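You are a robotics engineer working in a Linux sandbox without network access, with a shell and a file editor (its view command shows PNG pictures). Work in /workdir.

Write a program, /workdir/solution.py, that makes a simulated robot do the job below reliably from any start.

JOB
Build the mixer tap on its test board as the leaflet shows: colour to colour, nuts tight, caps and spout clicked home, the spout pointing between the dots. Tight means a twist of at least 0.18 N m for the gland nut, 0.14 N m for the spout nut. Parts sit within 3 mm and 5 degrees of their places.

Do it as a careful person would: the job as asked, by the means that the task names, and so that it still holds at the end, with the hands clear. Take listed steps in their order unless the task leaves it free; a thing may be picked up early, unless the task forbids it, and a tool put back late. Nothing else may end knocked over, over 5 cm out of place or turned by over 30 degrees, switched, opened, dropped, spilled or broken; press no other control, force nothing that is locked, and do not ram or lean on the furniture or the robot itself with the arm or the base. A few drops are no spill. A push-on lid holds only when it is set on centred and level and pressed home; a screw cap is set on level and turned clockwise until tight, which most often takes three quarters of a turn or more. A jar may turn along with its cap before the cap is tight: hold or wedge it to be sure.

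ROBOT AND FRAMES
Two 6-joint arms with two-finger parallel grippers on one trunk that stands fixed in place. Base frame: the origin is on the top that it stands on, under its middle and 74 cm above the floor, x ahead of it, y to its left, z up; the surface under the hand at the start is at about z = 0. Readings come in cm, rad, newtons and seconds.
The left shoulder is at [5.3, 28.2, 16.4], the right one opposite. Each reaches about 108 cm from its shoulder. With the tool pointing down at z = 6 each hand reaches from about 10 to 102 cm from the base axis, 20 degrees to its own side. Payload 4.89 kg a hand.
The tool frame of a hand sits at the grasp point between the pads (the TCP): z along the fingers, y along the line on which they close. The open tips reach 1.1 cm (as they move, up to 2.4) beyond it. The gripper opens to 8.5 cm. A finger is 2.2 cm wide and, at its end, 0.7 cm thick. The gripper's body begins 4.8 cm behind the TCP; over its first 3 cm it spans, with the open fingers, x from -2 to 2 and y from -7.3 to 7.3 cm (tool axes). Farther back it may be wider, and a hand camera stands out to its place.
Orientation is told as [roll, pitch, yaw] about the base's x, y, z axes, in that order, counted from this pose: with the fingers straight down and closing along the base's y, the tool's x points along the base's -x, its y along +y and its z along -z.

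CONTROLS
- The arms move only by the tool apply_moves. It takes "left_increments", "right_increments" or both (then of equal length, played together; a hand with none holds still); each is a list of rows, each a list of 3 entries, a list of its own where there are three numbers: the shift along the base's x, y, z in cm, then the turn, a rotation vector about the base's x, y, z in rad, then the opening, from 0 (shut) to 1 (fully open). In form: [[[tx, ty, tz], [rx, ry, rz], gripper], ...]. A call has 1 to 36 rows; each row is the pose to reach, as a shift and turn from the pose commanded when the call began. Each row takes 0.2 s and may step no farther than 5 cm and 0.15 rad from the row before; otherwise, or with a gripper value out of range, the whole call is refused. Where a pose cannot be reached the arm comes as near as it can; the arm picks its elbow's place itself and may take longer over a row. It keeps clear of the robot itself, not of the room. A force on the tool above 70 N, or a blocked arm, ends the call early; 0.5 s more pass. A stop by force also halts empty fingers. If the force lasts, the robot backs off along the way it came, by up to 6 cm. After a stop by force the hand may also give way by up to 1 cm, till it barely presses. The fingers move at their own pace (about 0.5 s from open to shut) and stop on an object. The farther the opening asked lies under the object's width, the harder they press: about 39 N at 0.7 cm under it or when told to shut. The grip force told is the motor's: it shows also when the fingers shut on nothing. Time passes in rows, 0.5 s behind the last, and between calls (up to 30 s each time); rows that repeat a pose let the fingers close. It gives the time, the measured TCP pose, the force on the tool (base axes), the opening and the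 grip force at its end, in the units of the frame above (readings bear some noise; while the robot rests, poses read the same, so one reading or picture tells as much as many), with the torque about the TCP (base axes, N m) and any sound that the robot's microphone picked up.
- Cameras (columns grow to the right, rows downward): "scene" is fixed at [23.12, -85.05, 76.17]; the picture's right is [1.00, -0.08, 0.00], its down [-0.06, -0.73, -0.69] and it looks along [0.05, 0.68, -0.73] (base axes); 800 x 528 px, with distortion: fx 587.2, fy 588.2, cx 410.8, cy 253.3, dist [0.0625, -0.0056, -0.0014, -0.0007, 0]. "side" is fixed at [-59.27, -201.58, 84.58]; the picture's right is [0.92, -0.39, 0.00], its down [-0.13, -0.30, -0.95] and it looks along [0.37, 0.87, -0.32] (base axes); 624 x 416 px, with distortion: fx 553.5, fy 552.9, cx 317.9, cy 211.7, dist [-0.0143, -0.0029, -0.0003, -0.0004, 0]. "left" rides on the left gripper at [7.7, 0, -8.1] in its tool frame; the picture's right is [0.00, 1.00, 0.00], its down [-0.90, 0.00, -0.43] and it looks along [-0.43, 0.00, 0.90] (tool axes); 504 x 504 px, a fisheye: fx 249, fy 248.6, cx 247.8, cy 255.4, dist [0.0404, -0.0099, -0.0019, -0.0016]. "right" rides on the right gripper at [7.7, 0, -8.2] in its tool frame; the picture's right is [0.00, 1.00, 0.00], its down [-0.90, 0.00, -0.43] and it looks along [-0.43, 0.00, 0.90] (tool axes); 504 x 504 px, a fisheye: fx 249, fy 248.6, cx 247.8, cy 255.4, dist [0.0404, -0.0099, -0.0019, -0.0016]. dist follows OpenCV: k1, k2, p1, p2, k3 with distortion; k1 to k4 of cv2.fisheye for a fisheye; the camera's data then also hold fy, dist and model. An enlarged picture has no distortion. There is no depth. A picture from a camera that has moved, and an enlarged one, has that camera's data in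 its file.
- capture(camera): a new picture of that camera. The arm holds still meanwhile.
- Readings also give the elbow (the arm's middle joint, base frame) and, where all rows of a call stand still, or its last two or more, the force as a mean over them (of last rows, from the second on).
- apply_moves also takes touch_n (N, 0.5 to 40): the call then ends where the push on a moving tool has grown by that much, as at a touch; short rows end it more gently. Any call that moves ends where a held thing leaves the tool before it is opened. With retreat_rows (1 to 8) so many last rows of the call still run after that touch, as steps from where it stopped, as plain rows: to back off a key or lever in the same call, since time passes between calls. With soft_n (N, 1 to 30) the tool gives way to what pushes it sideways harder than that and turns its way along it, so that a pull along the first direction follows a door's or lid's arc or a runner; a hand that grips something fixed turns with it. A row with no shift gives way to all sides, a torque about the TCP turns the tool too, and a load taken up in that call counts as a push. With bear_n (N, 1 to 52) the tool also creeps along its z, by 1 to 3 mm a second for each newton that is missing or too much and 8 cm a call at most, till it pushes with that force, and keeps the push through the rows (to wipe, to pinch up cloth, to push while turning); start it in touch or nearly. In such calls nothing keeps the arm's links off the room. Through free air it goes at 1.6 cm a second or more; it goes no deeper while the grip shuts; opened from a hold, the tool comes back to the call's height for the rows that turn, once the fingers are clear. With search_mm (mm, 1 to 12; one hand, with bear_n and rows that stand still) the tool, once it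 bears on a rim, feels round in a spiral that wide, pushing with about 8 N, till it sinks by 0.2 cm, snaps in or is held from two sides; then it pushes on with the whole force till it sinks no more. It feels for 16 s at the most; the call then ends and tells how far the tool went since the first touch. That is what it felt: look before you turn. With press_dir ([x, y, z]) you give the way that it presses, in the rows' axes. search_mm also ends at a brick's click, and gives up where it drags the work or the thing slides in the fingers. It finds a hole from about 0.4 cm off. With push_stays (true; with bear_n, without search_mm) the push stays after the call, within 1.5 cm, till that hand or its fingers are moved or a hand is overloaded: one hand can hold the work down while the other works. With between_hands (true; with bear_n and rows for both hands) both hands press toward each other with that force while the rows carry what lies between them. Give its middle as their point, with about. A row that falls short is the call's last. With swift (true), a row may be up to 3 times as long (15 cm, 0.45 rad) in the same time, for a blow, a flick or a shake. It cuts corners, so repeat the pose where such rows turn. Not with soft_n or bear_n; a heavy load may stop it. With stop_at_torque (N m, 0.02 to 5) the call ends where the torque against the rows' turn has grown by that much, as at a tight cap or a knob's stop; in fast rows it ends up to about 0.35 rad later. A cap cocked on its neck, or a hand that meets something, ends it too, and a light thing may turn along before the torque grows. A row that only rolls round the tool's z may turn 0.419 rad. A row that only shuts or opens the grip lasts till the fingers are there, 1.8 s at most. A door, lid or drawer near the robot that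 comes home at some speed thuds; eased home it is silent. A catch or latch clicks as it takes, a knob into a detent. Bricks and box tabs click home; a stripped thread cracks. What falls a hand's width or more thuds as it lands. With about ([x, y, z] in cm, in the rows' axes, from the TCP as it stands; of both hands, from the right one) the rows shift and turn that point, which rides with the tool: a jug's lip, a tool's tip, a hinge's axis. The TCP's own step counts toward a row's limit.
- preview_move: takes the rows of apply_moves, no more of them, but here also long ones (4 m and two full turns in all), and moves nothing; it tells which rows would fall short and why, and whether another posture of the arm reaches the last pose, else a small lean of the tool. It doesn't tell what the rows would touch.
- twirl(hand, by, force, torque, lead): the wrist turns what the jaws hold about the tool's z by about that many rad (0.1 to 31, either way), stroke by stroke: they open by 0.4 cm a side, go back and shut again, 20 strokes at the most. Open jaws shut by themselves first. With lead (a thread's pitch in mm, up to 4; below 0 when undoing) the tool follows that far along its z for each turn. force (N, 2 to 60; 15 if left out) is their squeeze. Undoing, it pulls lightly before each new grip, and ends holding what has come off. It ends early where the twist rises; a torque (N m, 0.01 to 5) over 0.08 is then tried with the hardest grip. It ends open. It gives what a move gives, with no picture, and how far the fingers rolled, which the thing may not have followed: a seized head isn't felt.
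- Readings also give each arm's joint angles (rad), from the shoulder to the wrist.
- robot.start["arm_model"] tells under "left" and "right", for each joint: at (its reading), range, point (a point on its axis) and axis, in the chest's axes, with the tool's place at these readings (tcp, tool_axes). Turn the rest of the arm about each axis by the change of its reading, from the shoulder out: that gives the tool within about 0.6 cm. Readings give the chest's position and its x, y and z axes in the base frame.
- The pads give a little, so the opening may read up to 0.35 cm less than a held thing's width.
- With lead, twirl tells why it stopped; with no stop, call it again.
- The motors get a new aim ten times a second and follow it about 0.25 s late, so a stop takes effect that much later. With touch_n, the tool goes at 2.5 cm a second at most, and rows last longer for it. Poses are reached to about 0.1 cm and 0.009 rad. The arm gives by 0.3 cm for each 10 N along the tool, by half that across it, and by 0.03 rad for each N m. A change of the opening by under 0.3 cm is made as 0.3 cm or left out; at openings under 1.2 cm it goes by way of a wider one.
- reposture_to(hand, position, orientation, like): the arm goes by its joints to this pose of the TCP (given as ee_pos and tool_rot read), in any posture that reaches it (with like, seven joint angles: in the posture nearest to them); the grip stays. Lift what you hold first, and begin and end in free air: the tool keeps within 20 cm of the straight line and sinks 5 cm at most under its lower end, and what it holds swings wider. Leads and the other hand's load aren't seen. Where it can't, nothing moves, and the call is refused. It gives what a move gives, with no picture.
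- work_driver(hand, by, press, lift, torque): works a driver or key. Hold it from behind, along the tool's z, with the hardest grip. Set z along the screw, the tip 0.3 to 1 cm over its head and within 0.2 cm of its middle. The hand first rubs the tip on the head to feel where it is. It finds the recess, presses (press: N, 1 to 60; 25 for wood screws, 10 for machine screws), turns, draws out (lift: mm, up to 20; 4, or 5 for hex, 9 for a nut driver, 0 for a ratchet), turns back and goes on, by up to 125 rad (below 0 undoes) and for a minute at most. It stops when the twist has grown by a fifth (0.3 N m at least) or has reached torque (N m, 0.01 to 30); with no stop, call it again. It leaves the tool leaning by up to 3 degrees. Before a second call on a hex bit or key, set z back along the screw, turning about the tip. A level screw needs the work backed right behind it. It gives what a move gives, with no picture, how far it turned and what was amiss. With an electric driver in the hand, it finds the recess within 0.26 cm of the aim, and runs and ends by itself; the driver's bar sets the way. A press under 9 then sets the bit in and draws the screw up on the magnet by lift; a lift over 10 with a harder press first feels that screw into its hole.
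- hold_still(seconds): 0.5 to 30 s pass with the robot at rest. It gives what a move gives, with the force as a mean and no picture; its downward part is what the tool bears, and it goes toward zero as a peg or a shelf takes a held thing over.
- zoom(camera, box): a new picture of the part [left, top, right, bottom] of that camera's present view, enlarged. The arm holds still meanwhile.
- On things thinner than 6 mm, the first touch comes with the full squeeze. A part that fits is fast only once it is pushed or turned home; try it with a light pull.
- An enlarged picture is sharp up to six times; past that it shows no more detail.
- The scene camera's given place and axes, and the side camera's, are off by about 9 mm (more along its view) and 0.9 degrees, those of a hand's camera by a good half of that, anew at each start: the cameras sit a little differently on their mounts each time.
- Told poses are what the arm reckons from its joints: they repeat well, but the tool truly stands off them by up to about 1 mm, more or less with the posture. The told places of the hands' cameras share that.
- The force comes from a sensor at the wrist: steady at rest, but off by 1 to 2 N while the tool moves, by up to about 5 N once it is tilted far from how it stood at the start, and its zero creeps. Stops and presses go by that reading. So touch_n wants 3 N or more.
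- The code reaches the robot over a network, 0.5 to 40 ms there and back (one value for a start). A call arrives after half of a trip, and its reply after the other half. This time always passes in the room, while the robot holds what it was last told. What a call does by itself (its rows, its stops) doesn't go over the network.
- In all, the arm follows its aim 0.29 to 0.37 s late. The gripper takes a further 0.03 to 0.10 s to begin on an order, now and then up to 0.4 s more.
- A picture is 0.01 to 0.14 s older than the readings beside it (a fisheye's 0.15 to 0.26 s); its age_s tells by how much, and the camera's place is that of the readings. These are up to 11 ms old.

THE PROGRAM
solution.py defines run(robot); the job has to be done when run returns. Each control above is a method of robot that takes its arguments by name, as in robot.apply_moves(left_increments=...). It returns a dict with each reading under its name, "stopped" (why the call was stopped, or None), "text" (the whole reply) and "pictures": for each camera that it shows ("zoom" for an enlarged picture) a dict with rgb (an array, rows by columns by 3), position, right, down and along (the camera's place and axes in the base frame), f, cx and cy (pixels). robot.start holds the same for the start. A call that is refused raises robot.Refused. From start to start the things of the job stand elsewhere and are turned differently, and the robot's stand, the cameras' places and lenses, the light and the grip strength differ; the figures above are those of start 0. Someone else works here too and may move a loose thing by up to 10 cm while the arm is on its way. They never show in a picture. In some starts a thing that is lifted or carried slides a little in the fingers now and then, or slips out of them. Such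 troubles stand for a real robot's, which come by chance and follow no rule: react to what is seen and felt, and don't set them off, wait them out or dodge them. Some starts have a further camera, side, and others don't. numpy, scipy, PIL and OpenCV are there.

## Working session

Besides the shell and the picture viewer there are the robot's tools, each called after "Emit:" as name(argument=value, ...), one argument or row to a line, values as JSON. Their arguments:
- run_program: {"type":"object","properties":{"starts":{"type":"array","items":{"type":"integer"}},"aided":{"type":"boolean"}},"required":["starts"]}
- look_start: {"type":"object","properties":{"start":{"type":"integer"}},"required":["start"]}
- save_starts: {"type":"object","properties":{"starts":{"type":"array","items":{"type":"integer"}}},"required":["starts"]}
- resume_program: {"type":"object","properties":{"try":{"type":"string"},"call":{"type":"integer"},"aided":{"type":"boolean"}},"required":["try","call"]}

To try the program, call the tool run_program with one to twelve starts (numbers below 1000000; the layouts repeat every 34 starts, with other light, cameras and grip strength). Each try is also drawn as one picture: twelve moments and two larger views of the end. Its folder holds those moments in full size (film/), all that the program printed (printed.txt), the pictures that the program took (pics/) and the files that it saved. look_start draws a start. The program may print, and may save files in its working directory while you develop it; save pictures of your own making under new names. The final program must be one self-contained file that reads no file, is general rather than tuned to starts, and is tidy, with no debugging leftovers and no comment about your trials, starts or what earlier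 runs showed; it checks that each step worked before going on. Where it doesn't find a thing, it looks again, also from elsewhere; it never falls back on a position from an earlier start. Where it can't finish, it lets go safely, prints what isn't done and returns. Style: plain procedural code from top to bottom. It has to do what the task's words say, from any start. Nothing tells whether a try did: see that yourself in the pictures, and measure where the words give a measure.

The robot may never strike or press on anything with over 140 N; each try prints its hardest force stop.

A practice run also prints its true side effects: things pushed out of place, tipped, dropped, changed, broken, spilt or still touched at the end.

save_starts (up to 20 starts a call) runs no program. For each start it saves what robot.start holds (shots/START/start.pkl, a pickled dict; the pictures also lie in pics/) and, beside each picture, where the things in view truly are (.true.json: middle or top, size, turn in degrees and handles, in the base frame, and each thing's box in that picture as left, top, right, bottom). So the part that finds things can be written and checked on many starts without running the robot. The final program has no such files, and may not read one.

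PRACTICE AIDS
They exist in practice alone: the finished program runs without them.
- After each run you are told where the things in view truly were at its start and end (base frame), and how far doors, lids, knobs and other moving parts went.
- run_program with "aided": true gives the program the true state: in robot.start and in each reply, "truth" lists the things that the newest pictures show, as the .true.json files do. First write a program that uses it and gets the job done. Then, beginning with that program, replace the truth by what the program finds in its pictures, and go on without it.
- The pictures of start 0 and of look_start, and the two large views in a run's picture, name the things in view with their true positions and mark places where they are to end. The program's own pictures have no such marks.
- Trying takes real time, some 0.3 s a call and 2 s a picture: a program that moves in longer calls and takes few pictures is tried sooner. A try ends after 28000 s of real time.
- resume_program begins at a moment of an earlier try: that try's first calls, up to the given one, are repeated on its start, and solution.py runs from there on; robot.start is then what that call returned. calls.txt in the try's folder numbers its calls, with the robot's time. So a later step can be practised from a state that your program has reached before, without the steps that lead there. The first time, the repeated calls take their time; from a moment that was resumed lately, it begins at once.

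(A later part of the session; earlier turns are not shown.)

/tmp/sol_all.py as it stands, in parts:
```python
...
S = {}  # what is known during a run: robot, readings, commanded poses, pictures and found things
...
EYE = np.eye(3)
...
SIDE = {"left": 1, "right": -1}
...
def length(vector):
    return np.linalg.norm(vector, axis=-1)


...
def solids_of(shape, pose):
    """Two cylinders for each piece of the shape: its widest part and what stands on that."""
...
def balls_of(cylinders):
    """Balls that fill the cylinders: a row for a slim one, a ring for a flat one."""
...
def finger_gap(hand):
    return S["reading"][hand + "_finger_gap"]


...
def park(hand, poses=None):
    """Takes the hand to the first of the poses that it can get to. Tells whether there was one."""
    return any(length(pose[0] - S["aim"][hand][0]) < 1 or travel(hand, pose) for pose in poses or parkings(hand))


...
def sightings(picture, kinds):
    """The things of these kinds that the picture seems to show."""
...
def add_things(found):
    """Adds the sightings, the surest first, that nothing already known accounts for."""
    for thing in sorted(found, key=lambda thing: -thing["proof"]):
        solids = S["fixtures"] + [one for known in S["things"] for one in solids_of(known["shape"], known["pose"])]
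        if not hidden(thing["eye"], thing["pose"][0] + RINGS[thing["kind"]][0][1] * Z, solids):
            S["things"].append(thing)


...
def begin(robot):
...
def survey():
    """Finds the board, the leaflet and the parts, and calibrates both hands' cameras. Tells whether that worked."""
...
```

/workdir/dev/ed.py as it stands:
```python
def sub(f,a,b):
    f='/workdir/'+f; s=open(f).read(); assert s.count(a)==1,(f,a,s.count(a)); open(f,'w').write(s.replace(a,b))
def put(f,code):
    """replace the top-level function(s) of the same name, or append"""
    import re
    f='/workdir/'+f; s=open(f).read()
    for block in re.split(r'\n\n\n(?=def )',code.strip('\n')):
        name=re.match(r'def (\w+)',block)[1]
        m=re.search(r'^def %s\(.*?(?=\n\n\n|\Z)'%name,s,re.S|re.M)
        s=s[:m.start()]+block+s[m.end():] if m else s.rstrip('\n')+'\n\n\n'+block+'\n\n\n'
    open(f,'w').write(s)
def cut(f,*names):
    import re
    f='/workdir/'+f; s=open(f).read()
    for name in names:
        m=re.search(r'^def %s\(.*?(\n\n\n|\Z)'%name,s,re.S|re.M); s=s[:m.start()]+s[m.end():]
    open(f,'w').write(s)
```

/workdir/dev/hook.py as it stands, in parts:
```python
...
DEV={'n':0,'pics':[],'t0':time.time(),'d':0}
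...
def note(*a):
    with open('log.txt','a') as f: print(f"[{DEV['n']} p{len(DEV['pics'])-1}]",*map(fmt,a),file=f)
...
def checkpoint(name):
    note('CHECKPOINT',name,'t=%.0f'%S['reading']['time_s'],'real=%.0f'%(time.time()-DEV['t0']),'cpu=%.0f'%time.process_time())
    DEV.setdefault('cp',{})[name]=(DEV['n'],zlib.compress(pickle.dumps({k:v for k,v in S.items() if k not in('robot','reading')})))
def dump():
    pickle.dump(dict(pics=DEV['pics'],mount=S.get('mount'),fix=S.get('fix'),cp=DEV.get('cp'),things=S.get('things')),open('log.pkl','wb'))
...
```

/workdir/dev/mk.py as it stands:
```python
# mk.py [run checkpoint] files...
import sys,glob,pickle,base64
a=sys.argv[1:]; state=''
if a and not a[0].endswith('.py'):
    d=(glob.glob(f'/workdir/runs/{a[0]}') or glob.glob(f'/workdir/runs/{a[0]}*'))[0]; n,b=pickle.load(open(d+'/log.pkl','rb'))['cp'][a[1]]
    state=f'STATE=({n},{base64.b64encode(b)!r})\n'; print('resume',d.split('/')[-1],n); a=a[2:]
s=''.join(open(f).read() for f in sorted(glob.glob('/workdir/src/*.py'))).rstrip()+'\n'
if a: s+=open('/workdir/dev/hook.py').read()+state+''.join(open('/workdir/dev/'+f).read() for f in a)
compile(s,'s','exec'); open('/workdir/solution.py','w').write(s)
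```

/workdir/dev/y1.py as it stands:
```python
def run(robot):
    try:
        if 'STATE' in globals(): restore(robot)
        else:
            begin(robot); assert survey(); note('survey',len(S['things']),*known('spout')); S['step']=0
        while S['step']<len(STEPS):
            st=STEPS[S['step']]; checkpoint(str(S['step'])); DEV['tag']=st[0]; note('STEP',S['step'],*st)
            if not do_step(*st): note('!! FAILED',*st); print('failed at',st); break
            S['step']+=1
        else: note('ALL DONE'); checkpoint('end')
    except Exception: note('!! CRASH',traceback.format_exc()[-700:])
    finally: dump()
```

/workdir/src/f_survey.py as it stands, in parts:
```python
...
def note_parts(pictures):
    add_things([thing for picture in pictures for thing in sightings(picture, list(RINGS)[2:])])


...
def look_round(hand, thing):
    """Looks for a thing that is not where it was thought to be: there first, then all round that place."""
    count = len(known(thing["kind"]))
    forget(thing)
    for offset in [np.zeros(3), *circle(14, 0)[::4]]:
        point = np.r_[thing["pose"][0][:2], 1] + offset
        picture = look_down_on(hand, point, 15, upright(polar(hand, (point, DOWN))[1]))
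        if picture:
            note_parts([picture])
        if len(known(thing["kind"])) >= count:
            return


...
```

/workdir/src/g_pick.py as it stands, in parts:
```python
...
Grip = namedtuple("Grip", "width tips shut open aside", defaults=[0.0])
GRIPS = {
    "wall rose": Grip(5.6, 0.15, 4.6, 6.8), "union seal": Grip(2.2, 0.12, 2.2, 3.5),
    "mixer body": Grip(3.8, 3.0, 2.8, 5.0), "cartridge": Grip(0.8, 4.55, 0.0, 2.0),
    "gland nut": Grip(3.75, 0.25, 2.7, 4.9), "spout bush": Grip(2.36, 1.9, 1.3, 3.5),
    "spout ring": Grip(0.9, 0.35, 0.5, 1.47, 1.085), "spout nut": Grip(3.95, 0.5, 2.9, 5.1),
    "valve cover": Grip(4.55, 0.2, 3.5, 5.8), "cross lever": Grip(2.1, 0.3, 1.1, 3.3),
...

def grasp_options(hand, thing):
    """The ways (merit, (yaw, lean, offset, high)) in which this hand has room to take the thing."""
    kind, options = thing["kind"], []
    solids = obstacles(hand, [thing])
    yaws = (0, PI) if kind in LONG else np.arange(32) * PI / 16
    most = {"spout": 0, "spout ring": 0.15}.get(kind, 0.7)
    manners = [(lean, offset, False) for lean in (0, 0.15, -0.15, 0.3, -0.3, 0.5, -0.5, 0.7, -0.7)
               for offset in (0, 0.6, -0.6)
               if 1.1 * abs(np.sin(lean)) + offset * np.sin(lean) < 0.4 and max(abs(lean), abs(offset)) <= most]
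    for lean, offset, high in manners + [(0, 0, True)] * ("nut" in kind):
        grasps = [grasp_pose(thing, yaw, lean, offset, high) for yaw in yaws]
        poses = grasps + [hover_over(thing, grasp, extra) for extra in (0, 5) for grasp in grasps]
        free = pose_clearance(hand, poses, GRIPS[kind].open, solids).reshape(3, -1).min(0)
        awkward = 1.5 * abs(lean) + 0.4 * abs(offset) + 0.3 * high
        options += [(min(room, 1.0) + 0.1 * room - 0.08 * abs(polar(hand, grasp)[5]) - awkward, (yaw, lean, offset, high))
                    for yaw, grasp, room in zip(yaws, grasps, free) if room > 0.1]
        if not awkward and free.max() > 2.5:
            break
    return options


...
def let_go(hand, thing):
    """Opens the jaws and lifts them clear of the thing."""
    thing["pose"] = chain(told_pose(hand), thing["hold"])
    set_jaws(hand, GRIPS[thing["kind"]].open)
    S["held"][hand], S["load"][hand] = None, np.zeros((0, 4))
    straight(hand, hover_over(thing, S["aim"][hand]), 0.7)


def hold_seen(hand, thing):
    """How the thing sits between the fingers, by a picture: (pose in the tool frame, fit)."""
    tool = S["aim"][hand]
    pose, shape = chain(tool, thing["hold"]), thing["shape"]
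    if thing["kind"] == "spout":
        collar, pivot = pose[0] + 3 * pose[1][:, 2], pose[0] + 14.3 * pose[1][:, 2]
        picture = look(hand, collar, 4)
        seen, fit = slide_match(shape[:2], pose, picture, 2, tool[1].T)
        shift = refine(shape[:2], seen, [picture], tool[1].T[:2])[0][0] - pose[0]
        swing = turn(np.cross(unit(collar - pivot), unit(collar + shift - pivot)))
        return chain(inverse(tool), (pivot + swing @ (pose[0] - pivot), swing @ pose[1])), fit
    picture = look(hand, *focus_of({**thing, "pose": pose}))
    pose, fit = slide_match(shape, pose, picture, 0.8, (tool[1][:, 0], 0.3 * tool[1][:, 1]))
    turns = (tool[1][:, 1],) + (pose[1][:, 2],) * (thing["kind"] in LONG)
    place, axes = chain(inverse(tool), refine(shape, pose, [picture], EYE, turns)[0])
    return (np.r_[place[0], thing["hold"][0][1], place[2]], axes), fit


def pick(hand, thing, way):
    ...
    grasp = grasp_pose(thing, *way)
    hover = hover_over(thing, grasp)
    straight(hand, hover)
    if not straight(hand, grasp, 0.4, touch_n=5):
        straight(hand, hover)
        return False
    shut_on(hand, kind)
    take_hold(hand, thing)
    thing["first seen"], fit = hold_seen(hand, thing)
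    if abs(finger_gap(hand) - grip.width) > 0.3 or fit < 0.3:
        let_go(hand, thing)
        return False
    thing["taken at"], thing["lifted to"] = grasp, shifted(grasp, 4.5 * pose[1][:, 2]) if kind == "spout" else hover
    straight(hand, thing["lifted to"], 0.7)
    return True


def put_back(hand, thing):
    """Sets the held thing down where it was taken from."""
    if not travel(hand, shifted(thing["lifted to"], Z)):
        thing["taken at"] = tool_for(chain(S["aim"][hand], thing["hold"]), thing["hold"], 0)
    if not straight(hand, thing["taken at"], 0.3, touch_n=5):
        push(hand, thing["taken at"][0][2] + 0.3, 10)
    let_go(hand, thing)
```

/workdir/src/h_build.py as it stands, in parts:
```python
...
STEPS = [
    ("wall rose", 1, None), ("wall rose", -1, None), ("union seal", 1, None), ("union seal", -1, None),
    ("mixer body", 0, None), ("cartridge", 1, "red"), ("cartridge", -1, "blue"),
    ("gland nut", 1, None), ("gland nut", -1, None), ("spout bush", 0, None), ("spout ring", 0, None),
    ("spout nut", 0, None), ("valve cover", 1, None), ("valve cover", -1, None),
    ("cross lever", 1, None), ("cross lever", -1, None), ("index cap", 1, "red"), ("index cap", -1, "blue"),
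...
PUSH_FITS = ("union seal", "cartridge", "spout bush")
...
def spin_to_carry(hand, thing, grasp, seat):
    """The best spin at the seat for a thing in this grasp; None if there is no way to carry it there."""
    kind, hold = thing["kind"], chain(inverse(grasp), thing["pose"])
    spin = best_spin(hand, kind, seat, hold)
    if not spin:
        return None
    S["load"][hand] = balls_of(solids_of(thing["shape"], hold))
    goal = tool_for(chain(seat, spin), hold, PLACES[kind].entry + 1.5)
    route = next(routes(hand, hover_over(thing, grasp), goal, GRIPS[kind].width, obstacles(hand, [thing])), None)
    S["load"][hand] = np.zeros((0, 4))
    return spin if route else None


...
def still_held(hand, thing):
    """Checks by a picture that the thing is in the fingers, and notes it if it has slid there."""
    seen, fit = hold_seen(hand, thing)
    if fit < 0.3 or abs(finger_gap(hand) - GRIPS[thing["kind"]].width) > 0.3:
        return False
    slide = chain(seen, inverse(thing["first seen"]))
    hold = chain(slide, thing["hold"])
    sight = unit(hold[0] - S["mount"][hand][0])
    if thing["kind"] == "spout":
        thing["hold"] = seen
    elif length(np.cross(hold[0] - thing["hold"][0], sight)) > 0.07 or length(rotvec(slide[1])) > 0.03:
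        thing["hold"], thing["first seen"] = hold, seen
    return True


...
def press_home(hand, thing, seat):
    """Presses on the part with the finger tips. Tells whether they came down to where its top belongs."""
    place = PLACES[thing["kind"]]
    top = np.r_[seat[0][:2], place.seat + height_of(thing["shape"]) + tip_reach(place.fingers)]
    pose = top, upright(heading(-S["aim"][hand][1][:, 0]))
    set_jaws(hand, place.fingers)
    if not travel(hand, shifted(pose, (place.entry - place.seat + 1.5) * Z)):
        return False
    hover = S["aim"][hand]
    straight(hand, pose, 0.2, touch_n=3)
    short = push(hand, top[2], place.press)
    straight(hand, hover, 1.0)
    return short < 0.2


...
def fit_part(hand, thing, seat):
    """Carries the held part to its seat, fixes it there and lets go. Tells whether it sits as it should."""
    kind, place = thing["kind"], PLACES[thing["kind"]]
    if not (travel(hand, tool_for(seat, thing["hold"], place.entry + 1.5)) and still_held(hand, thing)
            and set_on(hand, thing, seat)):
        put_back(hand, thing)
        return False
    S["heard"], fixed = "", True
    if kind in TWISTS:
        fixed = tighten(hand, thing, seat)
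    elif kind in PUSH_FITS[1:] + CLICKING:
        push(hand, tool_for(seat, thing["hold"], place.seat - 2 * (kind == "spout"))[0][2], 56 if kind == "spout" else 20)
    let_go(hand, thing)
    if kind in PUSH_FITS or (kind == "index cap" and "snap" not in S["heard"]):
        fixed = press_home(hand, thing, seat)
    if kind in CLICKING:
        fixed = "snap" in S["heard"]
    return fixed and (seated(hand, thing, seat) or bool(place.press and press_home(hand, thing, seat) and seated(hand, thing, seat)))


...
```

View /workdir/pics/m.jpg

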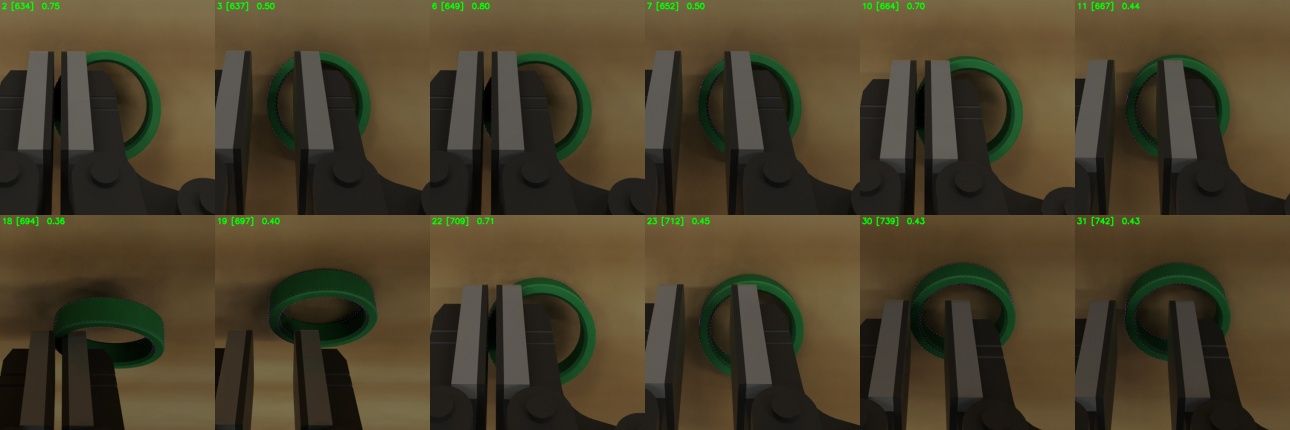

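```bash
cd /workdir && python - <<'E'
import sys; sys.path.insert(0,'dev')
from ed import *
f='src/g_pick.py'
sub(f,'Grip(0.9, 0.35, 0.5, 1.47, 1.085)','Grip(0.33, 0.35, 0.0, 1.4, 1.41)')
sub(f,'''    most = {"spout": 0, "spout ring": 0.15}.get(kind, 0.7)
    manners = [(lean, offset, False) for lean in (0, 0.15, -0.15, 0.3, -0.3, 0.5, -0.5, 0.7, -0.7)
               for offset in (0, 0.6, -0.6)
               if 1.1 * abs(np.sin(lean)) + offset * np.sin(lean) < 0.4 and max(abs(lean), abs(offset)) <= most]
    for lean, offset, high in manners + [(0, 0, True)] * ("nut" in kind):
''','''    for lean, offset, high in manners(kind):
''')
sub(f,'def grasp_options(','''def manners(kind):
    """The (lean, offset, high) of the grasps that suit a part, the plainest first."""
    if kind == "spout":
        return [(0, 0, False)]
    if kind == "spout ring":  # a whole finger would wedge in it, so only its corner goes in
        return [(0.5, -1.0, False), (-0.5, 1.0, False)]
    return [(lean, offset, False) for lean in (0, 0.15, -0.15, 0.3, -0.3, 0.5, -0.5, 0.7, -0.7) for offset in (0, 0.6, -0.6)
            if 1.1 * abs(np.sin(lean)) + offset * np.sin(lean) < 0.4] + [(0, 0, True)] * ("nut" in kind)


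def grasp_options(''')
sub(f,'''    thing["first seen"], fit = hold_seen(hand, thing)
    if abs(finger_gap(hand) - grip.width) > 0.3 or fit < 0.3:''','''    seen, fit = hold_seen(hand, thing)
    thing["first seen"] = thing["hold"] if kind in ("spout", "spout ring") else seen
    if abs(finger_gap(hand) - grip.width) > 0.25 or fit < 0.25:''')
f='src/h_build.py'
sub(f,'''    if thing["kind"] == "spout":
        thing["hold"] = seen
    elif length(''','''    if length(''')
sub(f,'fit < 0.3 or abs(finger_gap(hand) - GRIPS[thing["kind"]].width) > 0.3','fit < 0.25 or abs(finger_gap(hand) - GRIPS[thing["kind"]].width) > 0.25')
sub(f,'return short < 0.2','return abs(short) < 0.2')
sub(f,'''balls_of(solids_of(thing["shape"], hold))
''','''balls_of(solids_of(thing["shape"], hold)) + [0, 0, 0, 0.25]
''')
f='src/f_survey.py'
sub(f,'''            note_parts([picture])
''','''            add_things(sightings(picture, [thing["kind"]]))
''')
E
cat > dev/lg.sh <<'E'
# lg.sh run : short log
grep -v -e CHECKP -e ' True$' -e 'pick True' -e measured_seat -e "{'stopped': 'touch'}" /workdir/runs/$1*/log.txt | cut -c1-${2:-180}
E
python dev/mk.py 036 10 y1.py
```

```text
resume 036_start3 622
```

Emit:
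resume_program(
  try="036_start3",
  call=622,
)

```text
start 3: the program ran to its end; ended at 1857 s after 351 calls; force stops 0; side effects: none; picture: runs/040_start3/film.png
truly, at the start (base frame, cm): mixer body middle [21.1, 44.2, 3.1], turned 139.0 degrees; wall rose middle [27.1, -19.2, 0.8], turned 116.0 degrees; union seal middle [22.1, 0.1, 0.4], turned 141.0 degrees; red cartridge middle [39.4, -9.0, 3.5], turned -36.0 degrees; valve cover middle [48.6, 52.8, 1.0], turned -7.0 degrees; cross lever middle [47.5, 2.5, 0.9], turned -67.0 degrees; wall rose middle [14.2, 3.5, 0.8], turned -86.0 degrees; union seal middle [45.7, -17.6, 0.4], turned 118.0 degrees; blue cartridge middle [13.0, -13.7, 3.5], turned -30.0 degrees; valve cover middle [22.7, 27.4, 1.0], turned -47.0 degrees; cross lever middle [10.4, -26.4, 0.9], turned -115.0 degrees; spout bush middle [38.0, -24.1, 1.6], turned 72.0 degrees; spout ring middle [47.5, -29.1, 0.4], turned 42.0 degrees; gland nut middle [42.0, 24.2, 0.7], turned -72.0 degrees; red index cap middle [30.6, 34.1, 0.6], turned 2.0 degrees; gland nut middle [35.5, 40.6, 0.7], turned -91.0 degrees
truly, at the end (base frame, cm): mixer body middle [31.5, 15.0, 6.7], turned -90.0 degrees; wall rose middle [31.5, 22.5, 2.6], turned 146.0 degrees; valve cover middle [31.6, 7.4, 10.5], turned 144.0 degrees; cross lever middle [31.5, 22.6, 12.4], turned -90.0 degrees; wall rose middle [31.6, 7.5, 2.6], turned -137.0 degrees; valve cover middle [31.4, 22.5, 10.5], turned -2.0 degrees; cross lever middle [31.5, 7.4, 12.4], turned -90.0 degrees; red index cap middle [31.4, 22.5, 14.1], turned -28.0 degrees; blue index cap middle [31.5, 7.4, 14.0], turned -11.0 degrees; spout nut middle [31.5, 15.0, 10.2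], turned -55.0 degrees; swan neck spout middle [26.1, 14.9, 18.2], turned -89.0 degrees
```

```bash
cd /workdir && sh dev/lg.sh 040
```

```text
[622 p-1] STEP 10 spout ring 0 None
[624 p-1] choose (sring(47.5,-29.1 0.93) right (0.00 0.50 -1.00 False) ([0.00 0.00 0.00] <135.0 0.0 0.0>))
[634 p2] measure (([47.52 -29.06 0.01] <0.0 0.0 0.0>) 0.80)
[638 p3] hold_seen (([-1.18 1.41 2.69] d<-0.0 -27.9 0.0>) 0.79) nominal ([-1.19 1.41 2.75] d<-0.0 -28.6 0.0>) g 0.28 33.70
[643 p4] hold_seen (([-1.15 1.41 2.78] d<-0.0 -28.7 0.0>) 0.85) nominal ([-1.19 1.41 2.75] d<-0.0 -28.6 0.0>) g 0.28 34.50
[643 p4] still_held True ([-1.19 1.41 2.75] d<-0.0 -28.6 0.0>)
[653 p6] measure (([31.46 14.99 9.79] <45.1 0.0 0.0>) 0.81)
[653 p6] STEP 11 spout nut 0 None
[655 p6] choose (snut(38.6,8.0 0.82) right (3.14 -0.15 0 False) ([0.00 0.00 0.00] <-30.0 0.0 0.0>))
[665 p9] measure (([38.49 8.19 0.05] <0.0 0.0 0.0>) 0.68)
[669 p10] hold_seen (([0.14 0.00 2.85] d<180.0 -9.0 0.0>) 0.56) nominal ([0.10 0.00 2.92] d<180.0 -8.6 0.0>) g 3.96 39.10
[674 p11] hold_seen (([0.11 0.00 2.93] d<180.0 -9.0 0.0>) 0.69) nominal ([0.10 0.00 2.92] d<180.0 -8.6 0.0>) g 3.96 39.60
[674 p11] still_held True ([0.10 0.00 2.92] d<180.0 -8.6 0.0>)
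[684 p11]   r twirl [31.42 14.86 12.02] F [0.80 -0.80 -0.30] g 5.96 {'fingers rolled': 18.326, 'strokes': 7}
[685 p11]   r twirl [31.37 15.00 12.05] F [1.00 -0.20 0.00] g 5.91 {'stopped': 'tight', 'fingers rolled': 1.396, 'strokes': 3}
[693 p13] measure (([31.50 14.97 9.18] <-119.9 0.0 0.0>) 0.68)
[693 p13] STEP 12 valve cover 1 None
[695 p13] choose (vcove(22.7,27.4 0.82) right (0.20 0 0 False) ([0.00 0.00 0.00] <135.0 0.0 0.0>))
[704 p16] measure (([22.71 27.44 0.03] <0.0 0.0 0.0>) 0.80)
[708 p17] hold_seen (([-0.06 0.00 2.38] d<11.3 -0.5 -0.1>) 0.83) nominal ([0.00 0.00 2.38] d<11.2 0.0 0.0>) g 4.55 37.50
[712 p18] hold_seen (([-0.04 0.00 2.48] d<11.3 -0.3 -0.0>) 0.67) nominal ([0.00 0.00 2.38] d<11.2 0.0 0.0>) g 4.55 37.20
[712 p18] still_held True ([0.02 -0.00 2.47] d<11.3 0.2 0.0>)
[723 p20] measure (([31.42 22.53 9.54] <45.1 0.0 0.0>) 0.55)
[723 p20] STEP 13 valve cover -1 None
[726 p20] choose (vcove(26.4,40.6 0.57) right (1.18 0 0 False) ([0.00 0.00 0.00] <75.0 0.0 0.0>))
[729 p21]   no travel right ([28.38 44.98 5.68] d<67.5 0.0 0.0>)
[729 p21]   no travel right ([28.38 44.98 8.68] d<67.5 0.0 0.0>)
[729 p21]   no travel right ([33.39 43.99 5.68] d<67.5 0.0 0.0>)
[732 p22] !! pick False 0.01
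[735 p23] added
[738 p24] added
[741 p25] added
[744 p26] added
[744 p26] look_round None
[747 p26] choose (vcove(48.6,52.8 0.75) right (4.52 0.70 -0.60 False) ([0.00 0.00 0.00] <-120.0 0.0 0.0>))
[757 p29] measure (([48.59 52.81 -0.01] <0.0 0.0 0.0>) 0.79)
[761 p30] hold_seen (([-0.93 0.00 2.60] d<-98.7 7.2 39.5>) 0.86) nominal ([-0.94 0.00 2.58] d<-98.7 7.2 39.6>) g 4.53 35.80
[766 p31] hold_seen (([-0.96 0.00 2.60] d<-98.6 7.2 39.7>) 0.82) nominal ([-0.94 0.00 2.58] d<-98.7 7.2 39.6>) g 4.53 34.90
[766 p31] still_held True ([-0.94 0.00 2.58] d<-98.7 7.2 39.6>)
[777 p33] measure (([31.61 7.47 9.54] <150.1 0.0 0.0>) 0.56)
[777 p33] STEP 14 cross lever 1 None
[779 p33] choose (cleve(47.6,2.5 y113 0.77) right (0 0 0 False) ([0.00 0.00 0.00] <180.0 0.0 0.0>))
[788 p36] measure (([47.50 2.49 0.01] <112.9 0.0 0.0>) 0.67)
[792 p37] hold_seen (([-0.18 0.00 2.80] d<-0.3 -1.3 0.0>) 0.64) nominal ([0.00 0.00 2.71] d<-0.0 0.0 0.0>) g 2.07 35.40
[796 p38] hold_seen (([-0.28 0.00 2.87] d<-0.1 -2.2 0.0>) 0.57) nominal ([0.00 0.00 2.71] d<-0.0 0.0 0.0>) g 2.07 34.60
[796 p38] still_held True ([0.00 0.00 2.71] d<-0.0 0.0 0.0>)
[806 p40] measure (([31.46 22.61 11.52] <90.1 0.0 0.0>) 0.55)
[806 p40] STEP 15 cross lever -1 None
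[816 p40] choose (cleve(10.4,-26.4 y65 0.72) left (3.14 0 0 False) ([0.00 0.00 0.00] <180.0 0.0 0.0>))
[827 p43] measure (([10.36 -26.40 -0.02] <65.6 0.0 0.0>) 0.72)
[831 p44] hold_seen (([-0.05 0.00 2.84] d<-179.9 -0.2 0.0>) 0.57) nominal ([0.00 0.00 2.71] d<180.0 0.0 0.0>) g 2.07 35.40
[836 p45] hold_seen (([0.17 0.00 2.70] d<-179.7 -1.5 -0.0>) 0.59) nominal ([0.00 0.00 2.71] d<180.0 0.0 0.0>) g 2.07 35.70
[836 p45] still_held True ([0.21 0.00 2.56] d<-179.8 -1.3 -0.0>)
[850 p45]  push 14.21 10 -> 0.05 16.54:4 16.09:1 15.83:-1 15.63:-0 15.40:-0 15.21:1 14.92:-0 14.69:0 14.36:-0 14.26:4 14.26:11 14.26:1
[858 p47] measure (([31.53 7.37 11.47] <90.2 0.0 0.0>) 0.64)
[858 p47] STEP 16 index cap 1 red
[862 p47] choose (r.icap(30.6,34.0 0.87) left (0.20 0 0 False) ([0.00 0.00 0.00] <60.0 0.0 0.0>))
[871 p50] measure (([30.55 34.07 0.04] <0.0 0.0 0.0>) 0.64)
[875 p51] hold_seen (([0.01 0.00 2.67] d<11.3 0.4 0.1>) 0.64) nominal ([0.00 0.00 2.66] d<11.2 0.0 0.0>) g 1.89 37.00
[879 p52] hold_seen (([-0.08 0.00 2.75] d<11.3 -0.8 -0.2>) 0.64) nominal ([0.00 0.00 2.66] d<11.2 0.0 0.0>) g 1.89 37.00
[879 p52] still_held True ([0.00 0.00 2.66] d<11.2 0.0 0.0>)
[886 p52]  push 16.06 20 -> 0.17 16.27:6 16.25:14 16.24:19 16.23:27 16.29:3
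[887 p52]   l apply [31.38 22.50 16.16] F [-0.10 -1.00 0.60] g 3.08 {'heard': 'snap'}
[894 p54] measure (([31.41 22.46 13.53] <-29.9 0.0 0.0>) 0.66)
[894 p54] STEP 17 index cap -1 blue
[895 p54] choose (b.icap(46.4,29.7 0.87) left (0.00 0 0 False) ([0.00 0.00 0.00] <60.0 0.0 0.0>))
[904 p57] measure (([46.46 29.74 0.01] <0.0 0.0 0.0>) 0.74)
[908 p58] hold_seen (([-0.05 0.00 2.70] d<0.0 -0.4 -0.0>) 0.66) nominal ([0.00 0.00 2.66] d<0.0 0.0 0.0>) g 1.89 39.90
[912 p59] hold_seen (([-0.05 0.00 2.65] d<-0.0 -0.8 0.0>) 0.71) nominal ([0.00 0.00 2.66] d<0.0 0.0 0.0>) g 1.89 39.80
[912 p59] still_held True ([0.00 0.00 2.66] d<0.0 0.0 0.0>)
[917 p59]  push 16.06 20 -> 0.06 16.14:6 16.12:14 16.14:4
[926 p59]   l apply [31.52 7.44 16.87] F [-3.00 1.30 16.40] g 0.00 {'heard': 'snap'}
[927 p59]  push 16.88 55 -> -0.01 17.01:6 16.98:14 16.87:16 16.89:4
[934 p61] measure (([31.52 7.42 13.40] <-29.9 0.0 0.0>) 0.72)
[934 p61] STEP 18 spout 0 None
[936 p61] choose (sspou(35.9,59.4 y-3 0.47) left (0 0 0 False) ([0.00 0.00 0.00] <0.0 0.0 0.0>))
[947 p64] measure (([36.06 59.50 -0.44] <-0.1 0.4 -0.0>) 0.47)
[951 p65] hold_seen (([0.04 0.01 15.01] d<0.0 0.6 -0.0>) 0.55) nominal ([0.00 0.00 15.01] d<-0.0 0.4 0.0>) g 1.84 39.90
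[956 p66] hold_seen (([-0.06 0.00 15.01] d<-0.0 0.2 0.0>) 0.70) nominal ([0.00 0.00 15.01] d<-0.0 0.4 0.0>) g 1.84 39.90
[956 p66] still_held True ([0.00 0.00 15.01] d<-0.0 0.4 0.0>)
[964 p66]   l apply [31.77 14.95 23.14] F [0.70 2.90 27.00] g 1.84 {'heard': 'snap'}
[965 p66]  push 21.18 56 -> 1.96 23.25:6 23.25:11 23.24:18 23.23:23 23.14:27 23.13:-0
[973 p68] measure (([31.40 15.02 7.84] <-179.4 0.0 0.0>) 0.59)
[973 p68] ALL DONE
```

```bash
cd /workdir && python - <<'E'
import cv2
im=cv2.imread('runs/040_start3/film.png'); print(im.shape); h=im.shape[0]
cv2.imwrite('pics/m.jpg',cv2.resize(im[int(h*.6):],None,fx=1200/im.shape[1],fy=1200/im.shape[1]))
import sys; sys.path.insert(0,'dev')
from ed import *
f='src/h_build.py'
sub(f,'''kind in PUSH_FITS or (kind == "index cap" and "snap" not in S["heard"])''','''kind in PUSH_FITS or kind == "index cap"''')
open('src/i_run.py','w').write('''

def run(robot):
    begin(robot)
    done = 0
    if survey():
        while done < len(STEPS) and do_step(*STEPS[done]):
            done += 1
    for hand in SIDE:
        park(hand)
    if done < len(STEPS):
        print("Not fitted:", ", ".join(kind for kind, _, _ in STEPS[done:]))
    else:
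        print("The tap is built.")
''')
sub('src/g_pick.py','''    """Sets the held thing down where it was taken from."""
''','''    """Sets the held thing down where it was taken from, unless it has slipped out."""
    if finger_gap(hand) < GRIPS[thing["kind"]].width - 0.25:
        let_go(hand, thing)
        thing["pose"] = thing["pose"][0] * [1, 1, 0], EYE
        return
''')
open('dev/y1.py','w').write('''_do,_run=do_step,run
def do_step(*st):
    i=STEPS.index(st)
    if i<S.get('step',0): return True
    S['step']=i; checkpoint(str(i)); DEV['tag']=st[0]; note('STEP',i,*st); r=_do(*st)
    if not r: note('!! FAILED',*st)
    elif i==18: note('ALL DONE'); checkpoint('end')
    return r
if 'STATE' in globals(): begin,survey=restore,lambda:True
def print(*a,**k):
    if 'file' in k: k['file'].write(' '.join(a)+'\\n')
    else: __import__('builtins').print(' '.join(a)[:28])
def run(robot):
    try: _run(robot)
    except Exception: note('!! CRASH',traceback.format_exc()[-700:])
    finally: dump()
''')
E
python dev/mk.py y1.py
```

```text
(1000, 1280, 3)
```

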